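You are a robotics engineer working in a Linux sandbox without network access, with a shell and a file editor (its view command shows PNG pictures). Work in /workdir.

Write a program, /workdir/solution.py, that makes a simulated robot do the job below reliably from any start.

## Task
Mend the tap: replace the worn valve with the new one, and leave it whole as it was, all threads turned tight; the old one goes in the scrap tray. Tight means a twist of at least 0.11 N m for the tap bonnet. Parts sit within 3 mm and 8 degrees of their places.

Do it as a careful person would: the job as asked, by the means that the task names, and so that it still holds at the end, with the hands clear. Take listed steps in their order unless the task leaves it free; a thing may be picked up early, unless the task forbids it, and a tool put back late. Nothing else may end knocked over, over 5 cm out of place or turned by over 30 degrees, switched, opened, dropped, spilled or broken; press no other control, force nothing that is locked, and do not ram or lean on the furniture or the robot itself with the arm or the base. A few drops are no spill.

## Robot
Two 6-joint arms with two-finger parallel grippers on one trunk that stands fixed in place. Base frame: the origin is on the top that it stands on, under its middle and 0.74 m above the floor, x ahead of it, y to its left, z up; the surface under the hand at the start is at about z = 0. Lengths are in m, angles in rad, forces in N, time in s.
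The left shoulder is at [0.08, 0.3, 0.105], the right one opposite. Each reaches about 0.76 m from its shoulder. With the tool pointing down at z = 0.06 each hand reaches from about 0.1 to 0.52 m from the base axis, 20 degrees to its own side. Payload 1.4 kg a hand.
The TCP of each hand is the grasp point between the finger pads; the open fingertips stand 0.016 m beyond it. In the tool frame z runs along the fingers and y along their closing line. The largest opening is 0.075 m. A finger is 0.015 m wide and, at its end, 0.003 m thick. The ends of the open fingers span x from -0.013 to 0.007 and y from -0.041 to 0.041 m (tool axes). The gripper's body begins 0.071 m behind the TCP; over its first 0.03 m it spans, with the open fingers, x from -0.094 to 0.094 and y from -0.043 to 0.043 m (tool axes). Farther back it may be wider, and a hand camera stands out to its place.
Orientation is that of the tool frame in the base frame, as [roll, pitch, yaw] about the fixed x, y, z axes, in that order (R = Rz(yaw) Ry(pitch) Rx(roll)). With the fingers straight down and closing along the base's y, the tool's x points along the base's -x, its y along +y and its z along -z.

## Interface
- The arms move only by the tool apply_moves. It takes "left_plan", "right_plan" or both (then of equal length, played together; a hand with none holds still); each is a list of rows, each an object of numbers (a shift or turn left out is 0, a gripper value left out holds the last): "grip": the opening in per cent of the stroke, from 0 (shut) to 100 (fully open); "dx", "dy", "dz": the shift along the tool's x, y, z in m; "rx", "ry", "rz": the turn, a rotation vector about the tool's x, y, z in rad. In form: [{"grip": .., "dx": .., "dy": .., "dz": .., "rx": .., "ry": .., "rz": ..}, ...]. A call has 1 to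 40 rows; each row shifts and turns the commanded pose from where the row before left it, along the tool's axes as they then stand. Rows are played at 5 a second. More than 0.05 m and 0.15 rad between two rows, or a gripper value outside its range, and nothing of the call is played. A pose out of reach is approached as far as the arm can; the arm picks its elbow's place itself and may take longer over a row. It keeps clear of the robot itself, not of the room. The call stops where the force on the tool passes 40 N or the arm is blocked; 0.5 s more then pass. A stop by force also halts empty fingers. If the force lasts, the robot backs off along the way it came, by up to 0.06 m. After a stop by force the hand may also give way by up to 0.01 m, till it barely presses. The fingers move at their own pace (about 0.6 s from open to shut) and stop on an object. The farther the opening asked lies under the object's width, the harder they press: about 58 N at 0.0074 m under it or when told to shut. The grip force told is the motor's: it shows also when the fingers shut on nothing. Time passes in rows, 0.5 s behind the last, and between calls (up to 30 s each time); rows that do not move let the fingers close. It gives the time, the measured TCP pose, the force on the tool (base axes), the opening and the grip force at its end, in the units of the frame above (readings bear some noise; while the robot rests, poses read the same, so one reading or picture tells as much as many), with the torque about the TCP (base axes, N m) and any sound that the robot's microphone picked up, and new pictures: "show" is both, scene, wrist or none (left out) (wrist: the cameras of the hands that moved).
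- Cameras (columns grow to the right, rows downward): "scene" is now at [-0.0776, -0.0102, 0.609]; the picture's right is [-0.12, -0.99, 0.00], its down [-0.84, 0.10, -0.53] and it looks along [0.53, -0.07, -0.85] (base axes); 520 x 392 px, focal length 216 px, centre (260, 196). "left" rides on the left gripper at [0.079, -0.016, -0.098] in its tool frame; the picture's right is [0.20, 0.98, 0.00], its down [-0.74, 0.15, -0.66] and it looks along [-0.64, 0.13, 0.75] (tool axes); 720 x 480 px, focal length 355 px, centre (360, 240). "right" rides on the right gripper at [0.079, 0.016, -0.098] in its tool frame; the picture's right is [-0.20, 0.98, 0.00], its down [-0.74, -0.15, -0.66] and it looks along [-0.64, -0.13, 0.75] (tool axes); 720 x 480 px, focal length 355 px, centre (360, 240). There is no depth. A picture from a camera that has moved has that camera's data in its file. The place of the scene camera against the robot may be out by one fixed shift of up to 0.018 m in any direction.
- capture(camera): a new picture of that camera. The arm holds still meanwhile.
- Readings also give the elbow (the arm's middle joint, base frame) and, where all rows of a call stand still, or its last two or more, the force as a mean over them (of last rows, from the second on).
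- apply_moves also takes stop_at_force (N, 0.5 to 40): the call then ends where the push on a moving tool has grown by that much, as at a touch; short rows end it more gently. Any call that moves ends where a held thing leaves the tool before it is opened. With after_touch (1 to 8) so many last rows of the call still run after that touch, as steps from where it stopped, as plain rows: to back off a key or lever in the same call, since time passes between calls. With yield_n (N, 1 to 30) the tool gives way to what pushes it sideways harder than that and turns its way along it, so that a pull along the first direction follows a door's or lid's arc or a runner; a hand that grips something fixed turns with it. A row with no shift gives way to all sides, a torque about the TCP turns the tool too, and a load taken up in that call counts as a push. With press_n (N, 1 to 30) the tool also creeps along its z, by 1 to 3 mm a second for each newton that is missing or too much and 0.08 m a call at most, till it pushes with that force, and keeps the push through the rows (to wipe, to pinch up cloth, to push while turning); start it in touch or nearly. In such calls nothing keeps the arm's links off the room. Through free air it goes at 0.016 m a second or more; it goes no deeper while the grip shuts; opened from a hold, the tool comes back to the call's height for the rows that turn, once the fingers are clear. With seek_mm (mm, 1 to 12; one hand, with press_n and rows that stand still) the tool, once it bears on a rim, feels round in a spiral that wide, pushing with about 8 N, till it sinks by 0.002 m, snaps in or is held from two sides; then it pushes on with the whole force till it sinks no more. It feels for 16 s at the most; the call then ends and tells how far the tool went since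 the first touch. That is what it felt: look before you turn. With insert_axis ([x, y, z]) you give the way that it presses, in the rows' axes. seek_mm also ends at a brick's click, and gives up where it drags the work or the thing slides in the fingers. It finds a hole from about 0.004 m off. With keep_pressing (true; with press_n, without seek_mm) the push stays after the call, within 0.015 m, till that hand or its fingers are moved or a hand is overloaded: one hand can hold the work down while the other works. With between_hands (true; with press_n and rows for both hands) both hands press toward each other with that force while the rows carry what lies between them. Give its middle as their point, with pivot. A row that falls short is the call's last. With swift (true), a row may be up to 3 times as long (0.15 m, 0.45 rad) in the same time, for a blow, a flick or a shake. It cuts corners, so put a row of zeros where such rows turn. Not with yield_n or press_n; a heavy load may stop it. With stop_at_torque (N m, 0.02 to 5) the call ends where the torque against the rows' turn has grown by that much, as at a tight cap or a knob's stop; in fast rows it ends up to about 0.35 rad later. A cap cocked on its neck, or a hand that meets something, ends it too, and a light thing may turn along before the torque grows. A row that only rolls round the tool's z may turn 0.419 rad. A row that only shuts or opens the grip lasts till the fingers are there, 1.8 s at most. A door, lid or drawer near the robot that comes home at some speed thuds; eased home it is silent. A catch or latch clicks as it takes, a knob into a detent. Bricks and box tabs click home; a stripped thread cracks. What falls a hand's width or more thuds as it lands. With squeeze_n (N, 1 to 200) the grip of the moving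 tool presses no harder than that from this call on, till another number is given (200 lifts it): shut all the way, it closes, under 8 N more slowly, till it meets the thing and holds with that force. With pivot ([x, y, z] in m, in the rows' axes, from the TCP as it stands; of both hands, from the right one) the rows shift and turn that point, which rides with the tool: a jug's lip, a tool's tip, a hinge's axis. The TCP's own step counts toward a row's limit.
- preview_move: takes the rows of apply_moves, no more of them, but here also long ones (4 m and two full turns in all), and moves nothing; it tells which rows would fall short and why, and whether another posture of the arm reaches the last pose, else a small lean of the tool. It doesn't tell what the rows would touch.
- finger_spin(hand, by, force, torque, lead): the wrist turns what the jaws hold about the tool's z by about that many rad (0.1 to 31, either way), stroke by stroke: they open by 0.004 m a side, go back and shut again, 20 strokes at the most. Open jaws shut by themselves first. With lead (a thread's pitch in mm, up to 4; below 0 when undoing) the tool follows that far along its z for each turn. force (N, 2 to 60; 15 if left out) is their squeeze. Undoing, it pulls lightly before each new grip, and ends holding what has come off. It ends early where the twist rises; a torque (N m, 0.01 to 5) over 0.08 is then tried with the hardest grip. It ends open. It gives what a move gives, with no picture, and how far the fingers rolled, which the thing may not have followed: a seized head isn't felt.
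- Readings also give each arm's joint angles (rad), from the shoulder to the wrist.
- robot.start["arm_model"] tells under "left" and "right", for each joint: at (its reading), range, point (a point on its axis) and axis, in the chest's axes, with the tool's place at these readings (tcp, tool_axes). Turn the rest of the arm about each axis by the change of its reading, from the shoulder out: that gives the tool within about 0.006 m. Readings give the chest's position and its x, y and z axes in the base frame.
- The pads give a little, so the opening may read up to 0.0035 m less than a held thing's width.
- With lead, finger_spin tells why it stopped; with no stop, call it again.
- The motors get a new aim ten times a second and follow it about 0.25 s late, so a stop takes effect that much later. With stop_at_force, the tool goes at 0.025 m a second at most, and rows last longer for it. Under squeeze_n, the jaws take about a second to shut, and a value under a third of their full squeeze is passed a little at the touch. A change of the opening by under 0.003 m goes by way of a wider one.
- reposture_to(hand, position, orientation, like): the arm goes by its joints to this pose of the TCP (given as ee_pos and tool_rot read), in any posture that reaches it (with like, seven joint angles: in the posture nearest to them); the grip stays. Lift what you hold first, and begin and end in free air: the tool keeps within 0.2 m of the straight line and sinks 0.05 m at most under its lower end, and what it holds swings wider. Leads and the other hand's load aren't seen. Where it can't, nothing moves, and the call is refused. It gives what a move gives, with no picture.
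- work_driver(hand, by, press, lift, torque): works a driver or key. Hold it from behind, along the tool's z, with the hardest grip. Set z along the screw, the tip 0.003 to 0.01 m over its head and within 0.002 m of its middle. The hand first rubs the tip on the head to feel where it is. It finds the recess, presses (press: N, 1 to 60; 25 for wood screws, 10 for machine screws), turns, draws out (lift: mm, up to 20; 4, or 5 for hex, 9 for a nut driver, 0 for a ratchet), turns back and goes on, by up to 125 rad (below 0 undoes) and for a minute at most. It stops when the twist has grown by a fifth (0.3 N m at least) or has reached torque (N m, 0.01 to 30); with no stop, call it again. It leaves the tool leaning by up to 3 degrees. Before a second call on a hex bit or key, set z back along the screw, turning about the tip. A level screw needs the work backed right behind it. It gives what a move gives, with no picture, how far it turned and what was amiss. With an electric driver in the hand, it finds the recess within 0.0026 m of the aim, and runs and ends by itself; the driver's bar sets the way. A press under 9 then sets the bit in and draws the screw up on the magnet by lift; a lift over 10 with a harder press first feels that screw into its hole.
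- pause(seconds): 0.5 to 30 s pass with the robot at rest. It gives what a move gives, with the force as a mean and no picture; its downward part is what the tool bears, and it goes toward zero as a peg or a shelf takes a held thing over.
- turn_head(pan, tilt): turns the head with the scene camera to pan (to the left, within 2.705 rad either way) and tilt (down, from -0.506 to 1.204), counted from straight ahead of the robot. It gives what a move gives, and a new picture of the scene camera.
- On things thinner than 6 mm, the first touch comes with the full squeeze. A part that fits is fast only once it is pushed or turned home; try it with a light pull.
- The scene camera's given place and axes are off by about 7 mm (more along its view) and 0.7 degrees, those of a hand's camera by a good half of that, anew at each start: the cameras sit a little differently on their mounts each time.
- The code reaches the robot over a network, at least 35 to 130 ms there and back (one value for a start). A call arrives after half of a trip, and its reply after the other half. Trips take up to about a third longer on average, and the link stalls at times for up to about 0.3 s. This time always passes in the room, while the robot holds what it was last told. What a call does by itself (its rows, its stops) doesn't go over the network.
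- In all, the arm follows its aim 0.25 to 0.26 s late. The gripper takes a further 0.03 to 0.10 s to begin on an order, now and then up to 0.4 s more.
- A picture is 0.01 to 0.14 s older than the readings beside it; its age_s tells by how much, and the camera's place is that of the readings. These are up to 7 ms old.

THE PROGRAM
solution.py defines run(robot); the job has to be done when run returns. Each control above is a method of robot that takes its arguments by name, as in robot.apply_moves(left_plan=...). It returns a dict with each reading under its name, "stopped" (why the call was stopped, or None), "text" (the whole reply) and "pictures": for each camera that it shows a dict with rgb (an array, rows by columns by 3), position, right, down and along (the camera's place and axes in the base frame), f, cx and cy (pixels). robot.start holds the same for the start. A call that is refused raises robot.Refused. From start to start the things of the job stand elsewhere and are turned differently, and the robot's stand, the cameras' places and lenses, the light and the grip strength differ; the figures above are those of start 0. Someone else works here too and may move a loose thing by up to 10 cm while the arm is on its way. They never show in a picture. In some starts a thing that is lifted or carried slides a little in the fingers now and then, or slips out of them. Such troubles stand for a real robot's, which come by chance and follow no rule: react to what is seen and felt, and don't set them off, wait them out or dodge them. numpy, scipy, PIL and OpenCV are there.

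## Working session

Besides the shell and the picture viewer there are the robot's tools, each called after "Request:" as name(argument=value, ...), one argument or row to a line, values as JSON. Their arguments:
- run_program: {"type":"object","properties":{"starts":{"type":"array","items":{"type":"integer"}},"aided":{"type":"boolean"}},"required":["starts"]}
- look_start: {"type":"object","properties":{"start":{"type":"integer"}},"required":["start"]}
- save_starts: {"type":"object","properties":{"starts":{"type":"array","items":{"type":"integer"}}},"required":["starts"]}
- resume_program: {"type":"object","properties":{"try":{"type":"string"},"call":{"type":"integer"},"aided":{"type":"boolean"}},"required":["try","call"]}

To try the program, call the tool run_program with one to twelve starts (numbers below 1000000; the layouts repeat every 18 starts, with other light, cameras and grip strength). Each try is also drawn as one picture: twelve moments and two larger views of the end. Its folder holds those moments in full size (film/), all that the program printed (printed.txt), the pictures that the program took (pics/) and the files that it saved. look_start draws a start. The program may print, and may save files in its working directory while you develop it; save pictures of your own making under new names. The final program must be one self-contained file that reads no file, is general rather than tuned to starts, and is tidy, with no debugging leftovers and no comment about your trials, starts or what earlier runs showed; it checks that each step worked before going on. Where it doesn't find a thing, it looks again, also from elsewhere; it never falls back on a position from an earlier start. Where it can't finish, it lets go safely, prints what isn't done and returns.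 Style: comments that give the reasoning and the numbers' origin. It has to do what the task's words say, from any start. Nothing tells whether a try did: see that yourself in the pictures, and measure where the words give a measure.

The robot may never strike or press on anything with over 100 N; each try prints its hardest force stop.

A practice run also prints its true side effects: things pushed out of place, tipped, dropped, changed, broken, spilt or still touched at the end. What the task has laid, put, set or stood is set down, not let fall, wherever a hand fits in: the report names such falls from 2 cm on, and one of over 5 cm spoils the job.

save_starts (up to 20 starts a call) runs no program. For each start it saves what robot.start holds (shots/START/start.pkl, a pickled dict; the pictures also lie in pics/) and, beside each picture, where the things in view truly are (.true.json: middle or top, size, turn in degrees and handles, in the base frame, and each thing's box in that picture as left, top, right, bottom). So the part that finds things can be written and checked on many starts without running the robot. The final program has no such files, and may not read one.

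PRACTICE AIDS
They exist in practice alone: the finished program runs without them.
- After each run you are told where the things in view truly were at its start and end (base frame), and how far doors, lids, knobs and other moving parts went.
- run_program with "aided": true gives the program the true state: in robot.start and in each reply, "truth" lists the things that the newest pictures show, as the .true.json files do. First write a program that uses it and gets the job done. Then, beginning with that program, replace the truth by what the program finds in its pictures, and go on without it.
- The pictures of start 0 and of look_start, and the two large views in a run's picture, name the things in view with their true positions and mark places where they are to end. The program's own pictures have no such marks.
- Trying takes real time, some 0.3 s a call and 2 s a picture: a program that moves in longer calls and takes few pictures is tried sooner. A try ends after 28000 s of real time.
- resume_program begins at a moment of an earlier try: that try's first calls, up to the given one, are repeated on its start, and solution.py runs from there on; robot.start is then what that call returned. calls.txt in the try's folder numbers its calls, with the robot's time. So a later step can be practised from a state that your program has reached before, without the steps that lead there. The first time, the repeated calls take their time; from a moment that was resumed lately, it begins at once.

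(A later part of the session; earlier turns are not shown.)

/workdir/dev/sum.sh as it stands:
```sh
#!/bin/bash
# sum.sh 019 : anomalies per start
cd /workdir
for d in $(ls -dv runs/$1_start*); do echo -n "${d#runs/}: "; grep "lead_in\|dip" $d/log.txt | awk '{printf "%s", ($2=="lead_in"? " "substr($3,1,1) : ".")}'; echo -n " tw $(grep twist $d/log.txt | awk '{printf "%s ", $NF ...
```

Request:
run_program(
  starts=[43,44,45,46,47,48,49,50,51,52,53,58],
)

```text
start 43: the program ran to its end; ended at 525 s after 403 calls; force stops 0; side effects: none; picture: runs/025_start43/film.png
truly, at the start (base frame, m): new valve middle [0.139, -0.251, 0.024], turned -161.0 degrees; tap bonnet middle [0.246, -0.16, 0.104], turned -90.0 degrees; tap lever middle [0.233, -0.16, 0.12], turned -90.0 degrees; tap scrap top [0.23, 0.004, 0.004], turned 74.0 degrees; pulley frame middle [0.376, 0.36, 0.038], turned -90.0 degrees; cover plate middle [0.486, 0.36, 0.015], turned -90.0 degrees; cable guard middle [0.436, 0.16, 0.02], turned -90.0 degrees; rubber bumper middle [0.261, 0.325, 0.009], turned -90.0 degrees; star knob middle [0.261, 0.255, 0.009], turned -90.0 degrees; pulley wheel middle [0.346, 0.16, 0.01], turned -90.0 degrees; long spacer middle [0.261, 0.395, 0.02], turned -90.0 degrees; short spacer middle [0.256, 0.185, 0.005], turned -90.0 degrees; brass bush middle [0.256, 0.12, 0.014], turned -90.0 degrees; tap leaflet middle [0.578, -0.114, 0.133], turned -107.0 degrees; yellow mailer left lid wing middle [0.364, -0.533, 0.002], turned to 0.0 degrees (shut 90.0, open 0.0); pulley leaflet middle [0.665, 0.36, 0.133], turned -90.0 degrees
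truly, at the end (base frame, m): tap bonnet middle [0.246, -0.16, 0.104], turned 33.0 degrees; tap lever middle [0.233, -0.16, 0.12], turned -90.0 degrees; worn valve middle [0.232, 0.007, 0.028], turned -73.0 degrees; tap scrap top [0.23, 0.004, 0.004], turned 74.0 degrees; pulley frame middle [0.376, 0.36, 0.038], turned -90.0 degrees; cover plate middle [0.486, 0.36, 0.015], turned -90.0 degrees; cable guard middle [0.436, 0.16, 0.02], turned -90.0 degrees; rubber bumper middle [0.261, 0.325, 0.009], turned -90.0 degrees; star knob middle [0.261, 0.255, 0.009], turned -90.0 degrees; pulley wheel middle [0.346, 0.16, 0.01], turned -90.0 degrees; long spacer middle [0.261, 0.395, 0.02], turned -90.0 degrees; short spacer middle [0.256, 0.185, 0.005], turned -90.0 degrees; brass bush middle [0.256, 0.12, 0.014], turned -90.0 degrees; scrap tray middle [0.23, 0.004, 0.013], turned 74.0 degrees; pulley leaflet middle [0.665, 0.36, 0.133], turned -90.0 degrees; pulley wheel middle [0.346, 0.56, 0.01], turned -90.0 degrees
truly, parts that move: yellow mailer left lid wing turns from 90 (shut) to 0 (open) degrees: 0 at the start, 0 to 0 on the way, 0 at the end; yellow mailer left inner wall turns from 90 (shut) to 0 (open) degrees: 0 at the start, 0 to 0 on the way, 0 at the end; yellow mailer left wall top turns from 90 (shut) to 0 (open) degrees: 0 at the start, 0 to 0 on the way, 0 at the end; yellow mailer left back ear turns from 90 (shut) to 0 (open) degrees: 0 at the start, 0 to 0 on the way, 0 at the end
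The tap is mended.

start 44: the program ran to its end; ended at 528 s after 357 calls; force stops 0; side effects: none; picture: runs/025_start44/film.png
truly, at the start (base frame, m): new valve middle [0.172, -0.218, 0.024], turned -14.0 degrees; tap bonnet middle [0.246, -0.16, 0.104], turned -90.0 degrees; tap lever middle [0.233, -0.16, 0.12], turned -90.0 degrees; tap scrap top [0.255, 0.01, 0.004], turned -20.0 degrees; pulley frame middle [0.376, 0.36, 0.038], turned -90.0 degrees; tap leaflet middle [0.489, -0.136, 0.133], turned -92.0 degrees; cover plate middle [0.486, 0.36, 0.015], turned -90.0 degrees; cable guard middle [0.436, 0.16, 0.02], turned -90.0 degrees; rubber bumper middle [0.261, 0.325, 0.009], turned -90.0 degrees; star knob middle [0.261, 0.255, 0.009], turned -90.0 degrees; pulley wheel middle [0.346, 0.16, 0.01], turned -90.0 degrees; long spacer middle [0.261, 0.395, 0.02], turned -90.0 degrees; short spacer middle [0.256, 0.185, 0.005], turned -90.0 degrees; brass bush middle [0.256, 0.12, 0.014], turned -90.0 degrees; pulley leaflet middle [0.665, 0.36, 0.133], turned -90.0 degrees; scrap tray middle [0.255, 0.01, 0.013], turned -20.0 degrees
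truly, at the end (base frame, m): tap bonnet middle [0.246, -0.16, 0.104], turned -100.0 degrees; tap lever middle [0.233, -0.16, 0.12], turned -90.0 degrees; worn valve middle [0.257, 0.01, 0.028], turned -73.0 degrees; tap scrap top [0.255, 0.01, 0.004], turned -20.0 degrees; pulley frame middle [0.376, 0.36, 0.038], turned -90.0 degrees; cover plate middle [0.486, 0.36, 0.015], turned -90.0 degrees; cable guard middle [0.436, 0.16, 0.02], turned -90.0 degrees; rubber bumper middle [0.261, 0.325, 0.009], turned -90.0 degrees; star knob middle [0.261, 0.255, 0.009], turned -90.0 degrees; pulley wheel middle [0.346, 0.16, 0.01], turned -90.0 degrees; long spacer middle [0.261, 0.395, 0.02], turned -90.0 degrees; short spacer middle [0.256, 0.185, 0.005], turned -90.0 degrees; brass bush middle [0.256, 0.12, 0.014], turned -90.0 degrees; pulley leaflet middle [0.665, 0.36, 0.133], turned -90.0 degrees; scrap tray middle [0.255, 0.01, 0.013], turned -20.0 degrees; tap leaflet middle [0.489, -0.136, 0.133], turned -92.0 degrees
truly, parts that move: yellow mailer left inner wall turns from 90 (shut) to 0 (open) degrees: 0 at the start, 0 to 0 on the way, 0 at the end; yellow mailer left wall top turns from 90 (shut) to 0 (open) degrees: 0 at the start, 0 to 0 on the way, 0 at the end
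Trying again, since a move ended early: stopped in row 26 (right hand): the held thing left the tool; the commanded pose is now the measured one.
The tap is mended.

start 45: the program ran to its end; ended at 484 s after 351 calls; force stops 0; side effects: none; picture: runs/025_start45/film.png
truly, at the start (base frame, m): new valve middle [0.176, -0.127, 0.024], turned -11.0 degrees; tap bonnet middle [0.246, -0.16, 0.104], turned -90.0 degrees; tap lever middle [0.233, -0.16, 0.12], turned -90.0 degrees; tap scrap top [0.276, -0.302, 0.004], turned 131.0 degrees; pulley frame middle [0.376, 0.36, 0.038], turned -90.0 degrees; cover plate middle [0.486, 0.36, 0.015], turned -90.0 degrees; cable guard middle [0.436, 0.16, 0.02], turned -90.0 degrees; scrap tray middle [0.276, -0.302, 0.013], turned 131.0 degrees; rubber bumper middle [0.261, 0.325, 0.009], turned -90.0 degrees; star knob middle [0.261, 0.255, 0.009], turned -90.0 degrees; pulley wheel middle [0.346, 0.16, 0.01], turned -90.0 degrees; long spacer middle [0.261, 0.395, 0.02], turned -90.0 degrees; short spacer middle [0.256, 0.185, 0.005], turned -90.0 degrees; brass bush middle [0.256, 0.12, 0.014], turned -90.0 degrees; tap leaflet middle [0.596, -0.121, 0.133], turned -70.0 degrees; pulley leaflet middle [0.665, 0.36, 0.133], turned -90.0 degrees
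truly, at the end (base frame, m): tap bonnet middle [0.246, -0.16, 0.104], turned 58.0 degrees; tap lever middle [0.233, -0.16, 0.12], turned -90.0 degrees; worn valve middle [0.279, -0.303, 0.028], turned -124.0 degrees; tap scrap top [0.276, -0.302, 0.004], turned 131.0 degrees; pulley frame middle [0.376, 0.36, 0.038], turned -90.0 degrees; cover plate middle [0.486, 0.36, 0.015], turned -90.0 degrees; cable guard middle [0.436, 0.16, 0.02], turned -90.0 degrees; rubber bumper middle [0.261, 0.325, 0.009], turned -90.0 degrees; star knob middle [0.261, 0.255, 0.009], turned -90.0 degrees; pulley wheel middle [0.346, 0.16, 0.01], turned -90.0 degrees; long spacer middle [0.261, 0.395, 0.02], turned -90.0 degrees; short spacer middle [0.256, 0.185, 0.005], turned -90.0 degrees; brass bush middle [0.256, 0.12, 0.014], turned -90.0 degrees; scrap tray middle [0.276, -0.302, 0.013], turned 131.0 degrees; pulley leaflet middle [0.665, 0.36, 0.133], turned -90.0 degrees; pulley wheel middle [0.346, 0.56, 0.01], turned -90.0 degrees
truly, parts that move: yellow mailer left inner wall turns from 90 (shut) to 0 (open) degrees: 0 at the start, 0 to 0 on the way, 0 at the end; yellow mailer left wall top turns from 90 (shut) to 0 (open) degrees: 0 at the start, 0 to 0 on the way, 0 at the end
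The tap is mended.

start 46: the program ran to its end; ended at 526 s after 396 calls; force stops 0; side effects: none; picture: runs/025_start46/film.png
truly, at the start (base frame, m): new valve middle [0.108, -0.102, 0.024], turned 140.0 degrees; tap bonnet middle [0.196, -0.16, 0.104], turned -90.0 degrees; tap lever middle [0.183, -0.16, 0.12], turned -90.0 degrees; tap scrap top [0.247, -0.292, 0.004], turned -65.0 degrees; cover plate middle [0.436, 0.36, 0.015], turned -90.0 degrees; scrap tray middle [0.247, -0.292, 0.013], turned -65.0 degrees; pulley frame middle [0.326, 0.36, 0.038], turned -90.0 degrees; cable guard middle [0.386, 0.16, 0.02], turned -90.0 degrees; pulley wheel middle [0.296, 0.16, 0.01], turned -90.0 degrees; rubber bumper middle [0.211, 0.325, 0.009], turned -90.0 degrees; star knob middle [0.211, 0.255, 0.009], turned -90.0 degrees; pulley leaflet middle [0.615, 0.36, 0.133], turned -90.0 degrees; tap leaflet middle [0.471, -0.13, 0.133], turned -101.0 degrees; short spacer middle [0.206, 0.185, 0.005], turned -90.0 degrees; yellow mailer left inner wall middle [0.141, -0.453, 0.002], turned to 0.0 degrees (shut 90.0, open 0.0); yellow mailer left back ear middle [0.226, -0.519, 0.002], turned to 0.0 degrees (shut 90.0, open 0.0)
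truly, at the end (base frame, m): tap bonnet middle [0.196, -0.16, 0.104], turned 80.0 degrees; tap lever middle [0.183, -0.16, 0.12], turned -90.0 degrees; worn valve middle [0.247, -0.293, 0.028], turned -140.0 degrees; tap scrap top [0.247, -0.292, 0.004], turned -65.0 degrees; cover plate middle [0.436, 0.36, 0.015], turned -90.0 degrees; pulley frame middle [0.326, 0.36, 0.038], turned -90.0 degrees; cable guard middle [0.386, 0.16, 0.02], turned -90.0 degrees; pulley wheel middle [0.296, 0.16, 0.01], turned -90.0 degrees; rubber bumper middle [0.211, 0.325, 0.009], turned -90.0 degrees; star knob middle [0.211, 0.255, 0.009], turned -90.0 degrees; pulley leaflet middle [0.615, 0.36, 0.133], turned -90.0 degrees; long spacer middle [0.211, 0.395, 0.02], turned -90.0 degrees; short spacer middle [0.206, 0.185, 0.005], turned -90.0 degrees; scrap tray middle [0.247, -0.292, 0.013], turned -65.0 degrees; brass bush middle [0.206, 0.12, 0.014], turned -90.0 degrees; pulley wheel middle [0.296, 0.56, 0.01], turned -90.0 degrees
truly, parts that move: yellow mailer left inner wall turns from 90 (shut) to 0 (open) degrees: 0 at the start, 0 to 0 on the way, 0 at the end; yellow mailer left back ear turns from 90 (shut) to 0 (open) degrees: 0 at the start, 0 to 0 on the way, 0 at the end; yellow mailer left wall top turns from 90 (shut) to 0 (open) degrees: 0 at the start, 0 to 0 on the way, 0 at the end
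Trying again, since the bonnet was not where it had been.
The tap is mended.

start 47: the program ran to its end; ended at 523 s after 353 calls; force stops 0; side effects: none; picture: runs/025_start47/film.png
truly, at the start (base frame, m): new valve middle [0.158, -0.116, 0.024], turned -93.0 degrees; tap bonnet middle [0.196, -0.21, 0.104], turned -90.0 degrees; tap lever middle [0.183, -0.21, 0.12], turned -90.0 degrees; tap scrap top [0.226, -0.356, 0.004], turned 85.0 degrees; cover plate middle [0.436, 0.31, 0.015], turned -90.0 degrees; pulley frame middle [0.326, 0.31, 0.038], turned -90.0 degrees; scrap tray middle [0.226, -0.356, 0.013], turned 85.0 degrees; tap leaflet middle [0.444, -0.166, 0.133], turned -85.0 degrees; cable guard middle [0.386, 0.11, 0.02], turned -90.0 degrees; pulley leaflet middle [0.615, 0.31, 0.133], turned -90.0 degrees; long spacer middle [0.211, 0.345, 0.02], turned -90.0 degrees; rubber bumper middle [0.211, 0.275, 0.009], turned -90.0 degrees; star knob middle [0.211, 0.205, 0.009], turned -90.0 degrees; pulley wheel middle [0.296, 0.11, 0.01], turned -90.0 degrees; pulley wheel middle [0.296, 0.51, 0.01], turned -90.0 degrees; short spacer middle [0.206, 0.135, 0.005], turned -90.0 degrees
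truly, at the end (base frame, m): tap bonnet middle [0.196, -0.21, 0.104], turned 46.0 degrees; tap lever middle [0.183, -0.21, 0.12], turned -90.0 degrees; worn valve middle [0.226, -0.36, 0.028], turned -143.0 degrees; tap scrap top [0.225, -0.356, 0.004], turned 85.0 degrees; cover plate middle [0.436, 0.31, 0.015], turned -90.0 degrees; pulley frame middle [0.326, 0.31, 0.038], turned -90.0 degrees; cable guard middle [0.386, 0.11, 0.02], turned -90.0 degrees; pulley leaflet middle [0.615, 0.31, 0.133], turned -90.0 degrees; long spacer middle [0.211, 0.345, 0.02], turned -90.0 degrees; rubber bumper middle [0.211, 0.275, 0.009], turned -90.0 degrees; star knob middle [0.211, 0.205, 0.009], turned -90.0 degrees; pulley wheel middle [0.296, 0.11, 0.01], turned -90.0 degrees; scrap tray middle [0.225, -0.356, 0.013], turned 85.0 degrees; pulley wheel middle [0.296, 0.51, 0.01], turned -90.0 degrees; short spacer middle [0.206, 0.135, 0.005], turned -90.0 degrees; tap leaflet middle [0.444, -0.166, 0.133], turned -85.0 degrees
truly, parts that move: yellow mailer left inner wall turns from 90 (shut) to 0 (open) degrees: 0 at the start, 0 to 0 on the way, 0 at the end; yellow mailer left wall top turns from 90 (shut) to 0 (open) degrees: 0 at the start, 0 to 0 on the way, 0 at the end; yellow mailer left back ear turns from 90 (shut) to 0 (open) degrees: 0 at the start, 0 to 0 on the way, 0 at the end; yellow mailer left outer wall turns from 90 (shut) to 0 (open) degrees: -0 at the start, -0 to -0 on the way, -0 at the end
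Trying again, since the spring was not where it had been.
Trying again, since the bonnet was not where it had been.
The tap is mended.

start 48: the program ran to its end; ended at 471 s after 339 calls; force stops 0; side effects: none; picture: runs/025_start48/film.png
truly, at the start (base frame, m): new valve middle [0.256, 0.008, 0.024], turned 39.0 degrees; tap bonnet middle [0.246, -0.16, 0.104], turned -90.0 degrees; tap lever middle [0.233, -0.16, 0.12], turned -90.0 degrees; tap scrap top [0.245, -0.271, 0.004], turned -114.0 degrees; pulley frame middle [0.376, 0.36, 0.038], turned -90.0 degrees; cover plate middle [0.486, 0.36, 0.015], turned -90.0 degrees; cable guard middle [0.436, 0.16, 0.02], turned -90.0 degrees; rubber bumper middle [0.261, 0.325, 0.009], turned -90.0 degrees; star knob middle [0.261, 0.255, 0.009], turned -90.0 degrees; pulley wheel middle [0.346, 0.16, 0.01], turned -90.0 degrees; scrap tray middle [0.245, -0.271, 0.013], turned -114.0 degrees; long spacer middle [0.261, 0.395, 0.02], turned -90.0 degrees; short spacer middle [0.256, 0.185, 0.005], turned -90.0 degrees; brass bush middle [0.256, 0.12, 0.014], turned -90.0 degrees; tap leaflet middle [0.586, -0.1, 0.133], turned -97.0 degrees; pulley leaflet middle [0.665, 0.36, 0.133], turned -90.0 degrees
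truly, at the end (base frame, m): tap bonnet middle [0.246, -0.16, 0.104], turned 59.0 degrees; tap lever middle [0.233, -0.16, 0.12], turned -90.0 degrees; worn valve middle [0.247, -0.273, 0.028], turned -122.0 degrees; tap scrap top [0.245, -0.271, 0.004], turned -114.0 degrees; pulley frame middle [0.376, 0.36, 0.038], turned -90.0 degrees; cover plate middle [0.486, 0.36, 0.015], turned -90.0 degrees; cable guard middle [0.436, 0.16, 0.02], turned -90.0 degrees; rubber bumper middle [0.261, 0.325, 0.009], turned -90.0 degrees; star knob middle [0.261, 0.255, 0.009], turned -90.0 degrees; pulley wheel middle [0.346, 0.16, 0.01], turned -90.0 degrees; long spacer middle [0.261, 0.395, 0.02], turned -90.0 degrees; short spacer middle [0.256, 0.185, 0.005], turned -90.0 degrees; scrap tray middle [0.245, -0.271, 0.013], turned -114.0 degrees; brass bush middle [0.256, 0.12, 0.014], turned -90.0 degrees; pulley leaflet middle [0.665, 0.36, 0.133], turned -90.0 degrees; pulley wheel middle [0.346, 0.56, 0.01], turned -90.0 degrees
truly, parts that move: yellow mailer left inner wall turns from 90 (shut) to 0 (open) degrees: 0 at the start, 0 to 0 on the way, 0 at the end; yellow mailer left wall top turns from 90 (shut) to 0 (open) degrees: 0 at the start, 0 to 0 on the way, 0 at the end
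The tap is mended.

start 49: the program ran to its end; ended at 498 s after 325 calls; force stops 0; side effects: none; picture: runs/025_start49/film.png
truly, at the start (base frame, m): new valve middle [0.223, -0.051, 0.024], turned -83.0 degrees; tap bonnet middle [0.246, -0.16, 0.104], turned -90.0 degrees; tap lever middle [0.233, -0.16, 0.12], turned -90.0 degrees; tap scrap top [0.336, -0.28, 0.004], turned -81.0 degrees; pulley frame middle [0.376, 0.36, 0.038], turned -90.0 degrees; scrap tray middle [0.336, -0.28, 0.013], turned -81.0 degrees; cover plate middle [0.486, 0.36, 0.015], turned -90.0 degrees; cable guard middle [0.436, 0.16, 0.02], turned -90.0 degrees; rubber bumper middle [0.261, 0.325, 0.009], turned -90.0 degrees; star knob middle [0.261, 0.255, 0.009], turned -90.0 degrees; pulley wheel middle [0.346, 0.16, 0.01], turned -90.0 degrees; long spacer middle [0.261, 0.395, 0.02], turned -90.0 degrees; short spacer middle [0.256, 0.185, 0.005], turned -90.0 degrees; tap leaflet middle [0.583, -0.143, 0.133], turned -92.0 degrees; brass bush middle [0.256, 0.12, 0.014], turned -90.0 degrees; yellow mailer left lid wing middle [0.364, -0.533, 0.002], turned to 0.0 degrees (shut 90.0, open 0.0)
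truly, at the end (base frame, m): tap bonnet middle [0.246, -0.16, 0.104], turned 30.0 degrees; tap lever middle [0.233, -0.16, 0.12], turned -90.0 degrees; worn valve middle [0.342, -0.286, 0.028], turned -123.0 degrees; tap scrap top [0.336, -0.28, 0.004], turned -81.0 degrees; pulley frame middle [0.376, 0.36, 0.038], turned -90.0 degrees; cover plate middle [0.486, 0.36, 0.015], turned -90.0 degrees; cable guard middle [0.436, 0.16, 0.02], turned -90.0 degrees; rubber bumper middle [0.261, 0.325, 0.009], turned -90.0 degrees; star knob middle [0.261, 0.255, 0.009], turned -90.0 degrees; pulley wheel middle [0.346, 0.16, 0.01], turned -90.0 degrees; long spacer middle [0.261, 0.395, 0.02], turned -90.0 degrees; short spacer middle [0.256, 0.185, 0.005], turned -90.0 degrees; brass bush middle [0.256, 0.12, 0.014], turned -90.0 degrees; scrap tray middle [0.336, -0.28, 0.013], turned -81.0 degrees; pulley leaflet middle [0.665, 0.36, 0.133], turned -90.0 degrees; pulley wheel middle [0.346, 0.56, 0.01], turned -90.0 degrees
truly, parts that move: yellow mailer left lid wing turns from 90 (shut) to 0 (open) degrees: 0 at the start, 0 to 0 on the way, 0 at the end; yellow mailer left inner wall turns from 90 (shut) to 0 (open) degrees: 0 at the start, 0 to 0 on the way, 0 at the end; yellow mailer left wall top turns from 90 (shut) to 0 (open) degrees: 0 at the start, 0 to 0 on the way, 0 at the end; yellow mailer left back ear turns from 90 (shut) to 0 (open) degrees: 0 at the start, 0 to 0 on the way, 0 at the end
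The tap is mended.

start 50: the program ran to its end; ended at 513 s after 350 calls; force stops 0; side effects: none; picture: runs/025_start50/film.png
truly, at the start (base frame, m): new valve middle [0.342, -0.068, 0.024], turned 121.0 degrees; tap bonnet middle [0.246, -0.16, 0.104], turned -90.0 degrees; tap lever middle [0.233, -0.16, 0.12], turned -90.0 degrees; tap scrap top [0.176, -0.028, 0.004], turned -174.0 degrees; pulley frame middle [0.376, 0.36, 0.038], turned -90.0 degrees; cover plate middle [0.486, 0.36, 0.015], turned -90.0 degrees; cable guard middle [0.436, 0.16, 0.02], turned -90.0 degrees; rubber bumper middle [0.261, 0.325, 0.009], turned -90.0 degrees; star knob middle [0.261, 0.255, 0.009], turned -90.0 degrees; pulley wheel middle [0.346, 0.16, 0.01], turned -90.0 degrees; long spacer middle [0.261, 0.395, 0.02], turned -90.0 degrees; tap leaflet middle [0.525, -0.123, 0.133], turned -78.0 degrees; short spacer middle [0.256, 0.185, 0.005], turned -90.0 degrees; brass bush middle [0.256, 0.12, 0.014], turned -90.0 degrees; yellow mailer left lid wing middle [0.364, -0.533, 0.002], turned to 0.0 degrees (shut 90.0, open 0.0); pulley leaflet middle [0.665, 0.36, 0.133], turned -90.0 degrees
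truly, at the end (base frame, m): tap bonnet middle [0.246, -0.16, 0.104], turned 67.0 degrees; tap lever middle [0.233, -0.16, 0.12], turned -90.0 degrees; worn valve middle [0.18, -0.032, 0.028], turned -56.0 degrees; tap scrap top [0.176, -0.028, 0.004], turned -174.0 degrees; pulley frame middle [0.376, 0.36, 0.038], turned -90.0 degrees; cover plate middle [0.486, 0.36, 0.015], turned -90.0 degrees; cable guard middle [0.436, 0.16, 0.02], turned -90.0 degrees; rubber bumper middle [0.261, 0.325, 0.009], turned -90.0 degrees; star knob middle [0.261, 0.255, 0.009], turned -90.0 degrees; pulley wheel middle [0.346, 0.16, 0.01], turned -90.0 degrees; long spacer middle [0.261, 0.395, 0.02], turned -90.0 degrees; short spacer middle [0.256, 0.185, 0.005], turned -90.0 degrees; brass bush middle [0.256, 0.12, 0.014], turned -90.0 degrees; scrap tray middle [0.176, -0.028, 0.013], turned -174.0 degrees; pulley leaflet middle [0.665, 0.36, 0.133], turned -90.0 degrees; pulley wheel middle [0.346, 0.56, 0.01], turned -90.0 degrees
truly, parts that move: yellow mailer left lid wing turns from 90 (shut) to 0 (open) degrees: 0 at the start, 0 to 0 on the way, 0 at the end; yellow mailer left inner wall turns from 90 (shut) to 0 (open) degrees: 0 at the start, 0 to 0 on the way, 0 at the end; yellow mailer left wall top turns from 90 (shut) to 0 (open) degrees: 0 at the start, 0 to 0 on the way, 0 at the end; yellow mailer left back ear turns from 90 (shut) to 0 (open) degrees: 0 at the start, 0 to 0 on the way, 0 at the end
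Trying again, since the spring was not where it had been.
The tap is mended.

start 51: the program ran to its end; ended at 499 s after 347 calls; force stops 0; side effects: none; picture: runs/025_start51/film.png
truly, at the start (base frame, m): new valve middle [0.063, -0.107, 0.024], turned 162.0 degrees; tap bonnet middle [0.246, -0.16, 0.104], turned -90.0 degrees; tap lever middle [0.233, -0.16, 0.12], turned -90.0 degrees; tap scrap top [0.236, -0.015, 0.004], turned -171.0 degrees; pulley frame middle [0.376, 0.36, 0.038], turned -90.0 degrees; cover plate middle [0.486, 0.36, 0.015], turned -90.0 degrees; cable guard middle [0.436, 0.16, 0.02], turned -90.0 degrees; rubber bumper middle [0.261, 0.325, 0.009], turned -90.0 degrees; star knob middle [0.261, 0.255, 0.009], turned -90.0 degrees; pulley wheel middle [0.346, 0.16, 0.01], turned -90.0 degrees; long spacer middle [0.261, 0.395, 0.02], turned -90.0 degrees; short spacer middle [0.256, 0.185, 0.005], turned -90.0 degrees; tap leaflet middle [0.524, -0.106, 0.133], turned -81.0 degrees; brass bush middle [0.256, 0.12, 0.014], turned -90.0 degrees; yellow mailer left lid wing middle [0.364, -0.533, 0.002], turned to 0.0 degrees (shut 90.0, open 0.0); pulley leaflet middle [0.665, 0.36, 0.133], turned -90.0 degrees
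truly, at the end (base frame, m): tap bonnet middle [0.246, -0.16, 0.104], turned 123.0 degrees; tap lever middle [0.233, -0.16, 0.12], turned -90.0 degrees; worn valve middle [0.238, -0.019, 0.028], turned -71.0 degrees; tap scrap top [0.236, -0.015, 0.004], turned -171.0 degrees; pulley frame middle [0.376, 0.36, 0.038], turned -90.0 degrees; cover plate middle [0.486, 0.36, 0.015], turned -90.0 degrees; cable guard middle [0.436, 0.16, 0.02], turned -90.0 degrees; rubber bumper middle [0.261, 0.325, 0.009], turned -90.0 degrees; star knob middle [0.261, 0.255, 0.009], turned -90.0 degrees; pulley wheel middle [0.346, 0.16, 0.01], turned -90.0 degrees; long spacer middle [0.261, 0.395, 0.02], turned -90.0 degrees; short spacer middle [0.256, 0.185, 0.005], turned -90.0 degrees; brass bush middle [0.256, 0.12, 0.014], turned -90.0 degrees; scrap tray middle [0.236, -0.015, 0.013], turned -171.0 degrees; pulley leaflet middle [0.665, 0.36, 0.133], turned -90.0 degrees; pulley wheel middle [0.346, 0.56, 0.01], turned -90.0 degrees
truly, parts that move: yellow mailer left lid wing turns from 90 (shut) to 0 (open) degrees: 0 at the start, 0 to 0 on the way, 0 at the end; yellow mailer left inner wall turns from 90 (shut) to 0 (open) degrees: 0 at the start, 0 to 0 on the way, 0 at the end; yellow mailer left wall top turns from 90 (shut) to 0 (open) degrees: 0 at the start, 0 to 0 on the way, 0 at the end
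Trying again, since the bonnet was not where it had been.
The tap is mended.

start 52: the program ran to its end; ended at 580 s after 411 calls; force stops 0; side effects: none; picture: runs/025_start52/film.png
truly, at the start (base frame, m): new valve middle [0.283, -0.06, 0.024], turned 29.0 degrees; tap bonnet middle [0.246, -0.16, 0.104], turned -90.0 degrees; tap lever middle [0.233, -0.16, 0.12], turned -90.0 degrees; tap scrap top [0.163, 0.045, 0.004], turned -77.0 degrees; pulley frame middle [0.376, 0.36, 0.038], turned -90.0 degrees; cover plate middle [0.486, 0.36, 0.015], turned -90.0 degrees; cable guard middle [0.436, 0.16, 0.02], turned -90.0 degrees; rubber bumper middle [0.261, 0.325, 0.009], turned -90.0 degrees; star knob middle [0.261, 0.255, 0.009], turned -90.0 degrees; pulley wheel middle [0.346, 0.16, 0.01], turned -90.0 degrees; long spacer middle [0.261, 0.395, 0.02], turned -90.0 degrees; short spacer middle [0.256, 0.185, 0.005], turned -90.0 degrees; yellow mailer left inner wall middle [0.191, -0.453, 0.002], turned to 0.0 degrees (shut 90.0, open 0.0); brass bush middle [0.256, 0.12, 0.014], turned -90.0 degrees; yellow mailer left wall top middle [0.191, -0.483, 0.002], turned to 0.0 degrees (shut 90.0, open 0.0); yellow mailer left back ear middle [0.276, -0.519, 0.002], turned to 0.0 degrees (shut 90.0, open 0.0)
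truly, at the end (base frame, m): tap bonnet middle [0.246, -0.16, 0.104], turned 63.0 degrees; tap lever middle [0.233, -0.16, 0.12], turned -91.0 degrees; worn valve middle [0.169, 0.042, 0.028], turned -56.0 degrees; tap scrap top [0.163, 0.045, 0.004], turned -77.0 degrees; pulley frame middle [0.376, 0.36, 0.038], turned -90.0 degrees; cover plate middle [0.486, 0.36, 0.015], turned -90.0 degrees; cable guard middle [0.436, 0.16, 0.02], turned -90.0 degrees; rubber bumper middle [0.261, 0.325, 0.009], turned -90.0 degrees; star knob middle [0.261, 0.255, 0.009], turned -90.0 degrees; pulley wheel middle [0.346, 0.16, 0.01], turned -90.0 degrees; long spacer middle [0.261, 0.395, 0.02], turned -90.0 degrees; short spacer middle [0.256, 0.185, 0.005], turned -90.0 degrees; brass bush middle [0.256, 0.12, 0.014], turned -90.0 degrees; pulley leaflet middle [0.665, 0.36, 0.133], turned -90.0 degrees; tap leaflet middle [0.501, -0.117, 0.133], turned -107.0 degrees; pulley wheel middle [0.346, 0.56, 0.01], turned -90.0 degrees
truly, parts that move: yellow mailer left inner wall turns from 90 (shut) to 0 (open) degrees: 0 at the start, 0 to 0 on the way, 0 at the end; yellow mailer left wall top turns from 90 (shut) to 0 (open) degrees: 0 at the start, 0 to 0 on the way, 0 at the end; yellow mailer left back ear turns from 90 (shut) to 0 (open) degrees: 0 at the start, 0 to 0 on the way, 0 at the end; yellow mailer left outer wall turns from 90 (shut) to 0 (open) degrees: -0 at the start, -0 to -0 on the way, -0 at the end
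The tap is mended.

start 53: the program ran to its end; ended at 485 s after 314 calls; force stops 0; side effects: none; picture: runs/025_start53/film.png
truly, at the start (base frame, m): new valve middle [0.21, -0.078, 0.024], turned 9.0 degrees; tap bonnet middle [0.246, -0.16, 0.104], turned -90.0 degrees; tap lever middle [0.233, -0.16, 0.12], turned -90.0 degrees; tap scrap top [0.251, -0.286, 0.004], turned -95.0 degrees; pulley frame middle [0.376, 0.36, 0.038], turned -90.0 degrees; cover plate middle [0.486, 0.36, 0.015], turned -90.0 degrees; cable guard middle [0.436, 0.16, 0.02], turned -90.0 degrees; rubber bumper middle [0.261, 0.325, 0.009], turned -90.0 degrees; star knob middle [0.261, 0.255, 0.009], turned -90.0 degrees; pulley wheel middle [0.346, 0.16, 0.01], turned -90.0 degrees; scrap tray middle [0.251, -0.286, 0.013], turned -95.0 degrees; long spacer middle [0.261, 0.395, 0.02], turned -90.0 degrees; short spacer middle [0.256, 0.185, 0.005], turned -90.0 degrees; tap leaflet middle [0.584, -0.133, 0.133], turned -80.0 degrees; brass bush middle [0.256, 0.12, 0.014], turned -90.0 degrees; pulley leaflet middle [0.665, 0.36, 0.133], turned -90.0 degrees
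truly, at the end (base frame, m): tap bonnet middle [0.246, -0.16, 0.104], turned 60.0 degrees; tap lever middle [0.233, -0.16, 0.12], turned -90.0 degrees; worn valve middle [0.253, -0.286, 0.028], turned -123.0 degrees; tap scrap top [0.251, -0.286, 0.004], turned -95.0 degrees; pulley frame middle [0.376, 0.36, 0.038], turned -90.0 degrees; cover plate middle [0.486, 0.36, 0.015], turned -90.0 degrees; cable guard middle [0.436, 0.16, 0.02], turned -90.0 degrees; rubber bumper middle [0.261, 0.325, 0.009], turned -90.0 degrees; star knob middle [0.261, 0.255, 0.009], turned -90.0 degrees; pulley wheel middle [0.346, 0.16, 0.01], turned -90.0 degrees; long spacer middle [0.261, 0.395, 0.02], turned -90.0 degrees; short spacer middle [0.256, 0.185, 0.005], turned -90.0 degrees; scrap tray middle [0.251, -0.286, 0.013], turned -95.0 degrees; brass bush middle [0.256, 0.12, 0.014], turned -90.0 degrees; pulley leaflet middle [0.665, 0.36, 0.133], turned -90.0 degrees; pulley wheel middle [0.346, 0.56, 0.01], turned -90.0 degrees
truly, parts that move: yellow mailer left inner wall turns from 90 (shut) to 0 (open) degrees: 0 at the start, 0 to 0 on the way, 0 at the end; yellow mailer left wall top turns from 90 (shut) to 0 (open) degrees: 0 at the start, 0 to 0 on the way, 0 at the end
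The tap is mended.

start 58: the program ran to its end; ended at 535 s after 375 calls; force stops 0; side effects: none; picture: runs/025_start58/film.png
truly, at the start (base frame, m): new valve middle [0.329, 0.025, 0.024], turned 118.0 degrees; tap bonnet middle [0.196, -0.16, 0.104], turned -90.0 degrees; tap lever middle [0.183, -0.16, 0.12], turned -90.0 degrees; tap scrap top [0.297, -0.262, 0.004], turned 146.0 degrees; cover plate middle [0.436, 0.36, 0.015], turned -90.0 degrees; pulley frame middle [0.326, 0.36, 0.038], turned -90.0 degrees; scrap tray middle [0.297, -0.262, 0.013], turned 146.0 degrees; cable guard middle [0.386, 0.16, 0.02], turned -90.0 degrees; pulley wheel middle [0.296, 0.16, 0.01], turned -90.0 degrees; rubber bumper middle [0.211, 0.325, 0.009], turned -90.0 degrees; star knob middle [0.211, 0.255, 0.009], turned -90.0 degrees; pulley leaflet middle [0.615, 0.36, 0.133], turned -90.0 degrees; tap leaflet middle [0.557, -0.125, 0.133], turned -110.0 degrees; short spacer middle [0.206, 0.185, 0.005], turned -90.0 degrees; brass bush middle [0.206, 0.12, 0.014], turned -90.0 degrees; yellow mailer left lid wing middle [0.314, -0.533, 0.002], turned to 0.0 degrees (shut 90.0, open 0.0)
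truly, at the end (base frame, m): tap bonnet middle [0.196, -0.16, 0.104], turned 115.0 degrees; tap lever middle [0.183, -0.16, 0.12], turned -91.0 degrees; worn valve middle [0.301, -0.266, 0.028], turned -124.0 degrees; tap scrap top [0.297, -0.262, 0.004], turned 146.0 degrees; cover plate middle [0.436, 0.36, 0.015], turned -90.0 degrees; pulley frame middle [0.326, 0.36, 0.038], turned -90.0 degrees; cable guard middle [0.386, 0.16, 0.02], turned -90.0 degrees; pulley wheel middle [0.296, 0.16, 0.01], turned -90.0 degrees; rubber bumper middle [0.211, 0.325, 0.009], turned -90.0 degrees; star knob middle [0.211, 0.255, 0.009], turned -90.0 degrees; pulley leaflet middle [0.615, 0.36, 0.133], turned -90.0 degrees; long spacer middle [0.211, 0.395, 0.02], turned -90.0 degrees; short spacer middle [0.206, 0.185, 0.005], turned -90.0 degrees; scrap tray middle [0.297, -0.262, 0.013], turned 146.0 degrees; brass bush middle [0.206, 0.12, 0.014], turned -90.0 degrees; pulley wheel middle [0.296, 0.56, 0.01], turned -90.0 degrees
truly, parts that move: yellow mailer left lid wing turns from 90 (shut) to 0 (open) degrees: 0 at the start, 0 to 0 on the way, 0 at the end; yellow mailer left inner wall turns from 90 (shut) to 0 (open) degrees: 0 at the start, 0 to 0 on the way, 0 at the end; yellow mailer left wall top turns from 90 (shut) to 0 (open) degrees: 0 at the start, 0 to 0 on the way, 0 at the end; yellow mailer left back ear turns from 90 (shut) to 0 (open) degrees: 0 at the start, 0 to 0 on the way, 0 at the end
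Trying again, since a move ended early: stopped in row 10 (right hand): the held thing left the tool; the commanded pose is now the measured one.
The tap is mended.
```

```bash
cd /workdir && dev/sum.sh 025; for s in 44 58; do echo "=== $s"; grep -n -B8 -A45 "left the tool" runs/025_start$s/log.txt | cut -c1-170 | head -90; done
```

```text
025_start43:  n. s. b. l.. tw 0.34 0.0,-0.0 0.0,0.0 0.8,0.0 0.0,-0.3  cal0:0 held0:0 see0:0 
025_start44:  n. s. b.. l.. tw 0.37 5.9,-0.0 0.0,0.0 0.0,0.0 1.1,0.0 0.0,-0.4  cal0:0 held0:0 see0:0 [83]   ! apply_moves persist>remove>take_off>undo_bonnet>turn_bonnet>follow>play | stopped in row 26 (right hand): the held thing left the t;[83] TROUBLE a move ended early: stopped in row 26 (right hand): the held thing left the tool; the commanded pose is now the measured one;
025_start45:  n. s. b. l.. tw 0.43 0.0,0.0 0.0,0.0 0.6,0.0 0.0,-0.0  cal0:0 held0:0 see0:0 
025_start46:  n. s. b..... l.. tw 0.32 0.0,-0.0 0.0,0.0 1.5,0.0 0.0,-0.1  cal0:0 held0:0 see0:1 [213] TROUBLE the bonnet was not where it had been;
025_start47:  n. s.. b. l.. tw 0.36 0.0,-0.0 0.0,0.0 0.6,-0.0 0.0,-0.0  cal0:0 held0:0 see0:2 [175] TROUBLE the spring was not where it had been;[216] TROUBLE the bonnet was not where it had been;
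025_start48:  n. s. b. l.. tw 0.37 0.0,0.0 0.0,0.0 1.1,-0.0 0.0,-0.1  cal0:0 held0:0 see0:0 
025_start49:  n. s. b. l.. tw 0.38 0.0,-0.0 0.0,0.0 0.9,0.0 0.0,-0.5  cal0:5 held0:0 see0:0 
025_start50:  n. s. b. l.. tw 0.3 0.0,-0.0 0.0,0.0 0.6,0.0 0.0,-0.2  cal0:3 held0:0 see0:1 [176] TROUBLE the spring was not where it had been;
025_start51:  n. s. b. l... tw 0.35 0.0,0.0 0.0,0.0 1.4,0.0 0.0,0.4  cal0:0 held0:0 see0:1 [199] TROUBLE the bonnet was not where it had been;
025_start52:  n. s. b. l.. tw 0.34 0.0,-0.0 0.0,0.0 0.9,0.0 0.0,-0.7  cal0:2 held0:0 see0:0 
025_start53:  n. s. b. l.. tw 0.32 0.0,-0.0 0.0,0.0 0.8,0.0 0.0,0.2  cal0:0 held0:0 see0:0 
025_start58:  n. s. s. b. l...... tw 0.29 0.0,-0.0 False False False 0.0,0.0 0.7,-0.0 0.0,-1.0  cal0:2 held0:0 see0:0 [171]   ! apply_moves persist>install>lead_in>travel>follow>play | stopped in row 10 (right hand): the held thing left the tool; the command;[171] TROUBLE a move ended early: stopped in row 10 (right hand): the held thing left the tool; the commanded pose is now the measured one;
=== 44
43-[57]    trim 0 [-0.1 -0.3 -0.6] [-0.4  0.2  0.9]
44-[58]    close bonnet 0.0364 [-1.3  0.  19.4]
45-[66]    trim 4 [ 0.6 -0.5  0.5] [ 0.7 -2.8 -9.3]
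46-[67]    close bonnet 0.0359 [-0.6  0.  20.1]
47-[75]    trim 3 [0.4 0.1 0.5] [  6.1 -10.3 -11.2]
48-[76]    close bonnet 0.0361 [-1.5  0.  20.7]
49-[81]    trim 0 [-0.2 -0.5  0.5] [-0.3  2.4 -2.1]
50-[82]    close bonnet 0.0361 [-1.1  0.  20.9]
51:[83]   ! apply_moves persist>remove>take_off>undo_bonnet>turn_bonnet>follow>play | stopped in row 26 (right hand): the held thing left the tool; the commanded pose is 
52:[83] TROUBLE a move ended early: stopped in row 26 (right hand): the held thing left the tool; the commanded pose is now the measured one
53-[83] recover bonnet t=177
54-[83] free_hand bonnet t=177
55-[86] see_on_tap bonnet t=180
56-[88]    cal tap 1 0.51 [-0.4 -0.3 -0.   0.1 -0.9 -0. ]
57-[88]    on_tap bonnet (np.float64(5.9), np.float64(-0.0))
58-[88] take_off bonnet t=184
59-[88] undo_bonnet  t=184
60-[91]    cal tap 1 0.69 [-0.1  0.8  0.2 -1.3  0.9 -0.3]
61-[94]    trim 2 [ 0.4  0.7 -0.4] [ 4.   2.1 -5.9]
62-[95]    close bonnet 0.0359 [-2.1  0.  19.4]
63-[100]    cal tap 1 0.80 [ 0.2 -0.1 -0.7 -0.9  2.6  0.4]
64-[100]    held 1 0.68 [-1.6 -0.1 20.2] [-11.8   1.1] 
65-[100] park bonnet t=204
66-[103]    cal tap 1 0.69 [-0.4  1.   0.4 -3.  -2.6  0.5]
67-[103]    held 1 0.74 [-1.5 -0.  20. ] [-8.2  0.1] 
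68-[103]    room 1
69-[103] set_down bonnet t=207
70-[105]    cal tap 1 0.63 [-0.2 -0.2 -0.7 -0.9 -0.5 -0.4]
71-[105]    held 1 0.74 [-1.7  0.  19.7] [1.1 1.6] 
72-[108]    lower [-0.1  0.5  0.3  3.4 -3.7  0. ] [0.4, 1.2, 8.9]
73-[112]    cal tap 1 0.66 [ 0.1 -0.7 -0.5 -0.8 -1.9 -0.8]
74-[112]    see bonnet 1 0.79 [-0.6  0.1  0.2  3.   1.8  0. ] [189.4 -79.1   0.6]
75-[112] take_off spring t=218
76-[115]    cal tap 1 0.71 [-0.3  0.2  0.3  0.5 -2.3  0. ]
77-[117]    trim 1 [ 0.6 -0.5  0.4] [ 0.8 -3.  -3.5]
78-[118]    close spring 0.0127 [-1.3  0.  26.3]
79-[121]    cal tap 1 0.75 [-0.4 -0.2  0.  -0.8 -1.8 -0.2]
80-[121]    held 1 0.71 [-1.6 -0.1 26.2] [-0.6  2.5] 
81-[121] park spring t=230
82-[124]    held 1 0.79 [-1.9  0.1 26.5] [-12.6  -0.8] 
83-[124]    room 1
84-[124] set_down spring t=232
85-[126]    held 1 0.92 [-1.6 -0.  26.2] [-17.9   3.2] 
86-[129]    lower [-0.4  0.7  0.6 -1.9 -0.9  2. ] [1.1, 2.4, 7.9]
87-[133]    see spring 1 0.74 [ 0.2  0.6 -1.2 -8.3  1.  -0. ] [339.5 -79.3   0.4]
88-[133] take_off worn valve t=244
89-[136]    cal tap 1 0.71 [ 0.3  0.   0.4  0.3 -0.6 -0.1]
90-[138]    trim 1 [ 0.3 -0.5 -0.8] [-1.5  1.6 -7.2]
91-[139]    close worn valve 0.0078 [-1.7  0.  42.3]
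92-[142]    cal tap 1 0.77 [-0.3 -0.1 -0.1 -1.  -1.7 -0.5]
93-[142]    held 1 0.78 [-2.5 -0.1 42.7] [-5.6 -1.4] 
94-[142] scrap worn valve t=255
95-[145]    held 1 0.76 [-2.4 -0.1 42.7] [-8.9 -0.2] 
96-[145]    tray 1
97-[145] set_down worn valve t=258
=== 58
111-[163]    see spring 1 0.80 [ 1.1  1.  -2.   1.2  4.9  0.7] [ 110.4 -129.4    1.9]
112-[165]    cal tap 1 0.69 [ 0.  -0.5 -0.2  1.3 -0.6  0.5]
113-[165]    see spring 1 0.82 [ 0.4  1.5 -2.1  0.1  0.5  0.1] [ 110.  -129.2    1.9]
114-[167]    trim 2 [ 0.8 -0.3 -0.5] [-2.3  7.7 -8.4]
115-[168]    close spring 0.0126 [-1.4  0.  25.2]
116-[170]    cal tap 1 0.63 [-0.1 -0.7 -0.2  0.4 -0.8  1.2]
117-[170]    held 1 0.74 [-1.6  0.2 25.5] [-7.3 -6.1] 
118-[170] lead_in spring t=272
119:[171]   ! apply_moves persist>install>lead_in>travel>follow>play | stopped in row 10 (right hand): the held thing left the tool; the commanded pose is now the measure
120:[171] TROUBLE a move ended early: stopped in row 10 (right hand): the held thing left the tool; the commanded pose is now the measured one
121-[171] recover spring t=275
122-[171] free_hand spring t=275
123-[174] see_on_tap spring t=278
124-[176]    cal tap 1 0.76 [ 0.2  0.3  0.7  0.8 -1.5  0.4]
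125-[176]    on_tap spring False
126-[178]    cal tap 1 0.78 [-0.5 -0.8  0.5 -2.8 -2.4  0.2]
127-[178]    on_tap spring False
128-[180]    cal tap 1 0.68 [ 0.1 -0.4 -0.1  1.   1.4  0.8]
129-[180]    on_tap spring False
130-[180] search spring t=286
131-[182]    cal tap 1 0.75 [ 0.3  0.6  0.1  0.7 -1.2 -0. ]
132-[182]    find spring 0.80 [ 112.8 -127.2   -0.8]
133-[182] pick_up spring t=289
134-[186]    cal tap 1 0.69 [-0.4  0.5  0.2  1.8 -3.8 -0.8]
135-[186]    see spring 1 0.70 [-1.3  4.4 -8.5 -3.5 -1.9 -0.3] [ 111.5 -126.6   -0.8]
136-[188]    see spring 1 0.73 [-0.5  2.4 -3.8  2.  -6.4 -0.3] [ 111.  -126.5   -0.9]
137-[190]    see spring 1 0.71 [-0.2  1.3 -1.8 -3.3  1.9 -2.2] [ 110.8 -126.5   -1. ]
138-[190]    trim 0 [0.  0.1 0.1] [1.  1.8 1.7]
139-[191]    close spring 0.0125 [-1.6  0.  26. ]
140-[193]    held 1 0.88 [-2.5  0.  25.8] [ 6.7 -3.1] 
141-[193] lead_in spring t=300
142-[195]    cal tap 1 0.79 [-0.5  0.   0.3  0.9 -1.5 -0.4]
143-[195]    held 1 0.77 [-2.1 -0.2 25.5] [ 2.  -0.3] 
144-[197]    cal tap 1 0.78 [-0.4 -0.   0.2  1.9 -1.4 -0.6]
145-[197]    held 1 0.80 [-2.3 -0.1 25.6] [ 7.7 -2.6] 
146-[198]    trim 1 [-0.   0.3  0.9] [ 9.5  9.9 -0.7]
147-[199]    dip [-0.2 -0.1 -3.5]
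148-[204]    lower [ 0.5  1.5 -2.7  7.7 -7.6 -0.6] [0.4, 0.7, 2.6]
149-[206] see_on_tap spring t=318
150-[208]    cal tap 1 0.79 [-0.3 -1.   0.2 -0.5 -1.5 -0.4]
151-[208]    on_tap spring (np.float64(0.0), np.float64(0.0))
152-[208] pick_up bonnet t=319
153-[212]    cal tap 1 0.55 [ 0.9  0.1 -0.  -0.8  2.6 -0.2]
154-[212]    see bonnet 1 0.67 [-0.1 -0.7  0.5  3.6  0.6  0.3] [ 299.  -111.2   -0.1]
155-[214]    cal tap 1 0.47 [ 0.3  0.6 -0.4 -2.7  2.2  1.6]
156-[214]    see bonnet 1 0.75 [ 0.1  0.4 -1.1  1.8  0.6  0.2] [ 298.5 -110.8   -0.4]
157-[216]    see bonnet 1 0.67 [ 0.3 -0.2 -0.6  2.7 -0.1 -0.1] [ 298.5 -111.    -0.5]
158-[222]    trim 6 [-0.1 -0.5  0.9] [-3.9 -3.5  4.9]
159-[223]    close bonnet 0.0364 [-1.7  0.  21. ]
160-[225]    cal tap 0 0.39 [ 0.  -0.3  0.1 -0.5  0.3 -0.7]
161-[225]    held 1 0.81 [-1.9  0.2 21.3] [-15.1  -2.3] 
162-[225] screw_on bonnet t=334
163-[225] lead_in bonnet t=334
164-[227]    cal tap 1 0.76 [ 0.8 -0.2 -0.8  1.1  2.7  1.5]
165-[227]    held 1 0.81 [-1.9  0.2 21.3] [-15.7  -4.2] 
```

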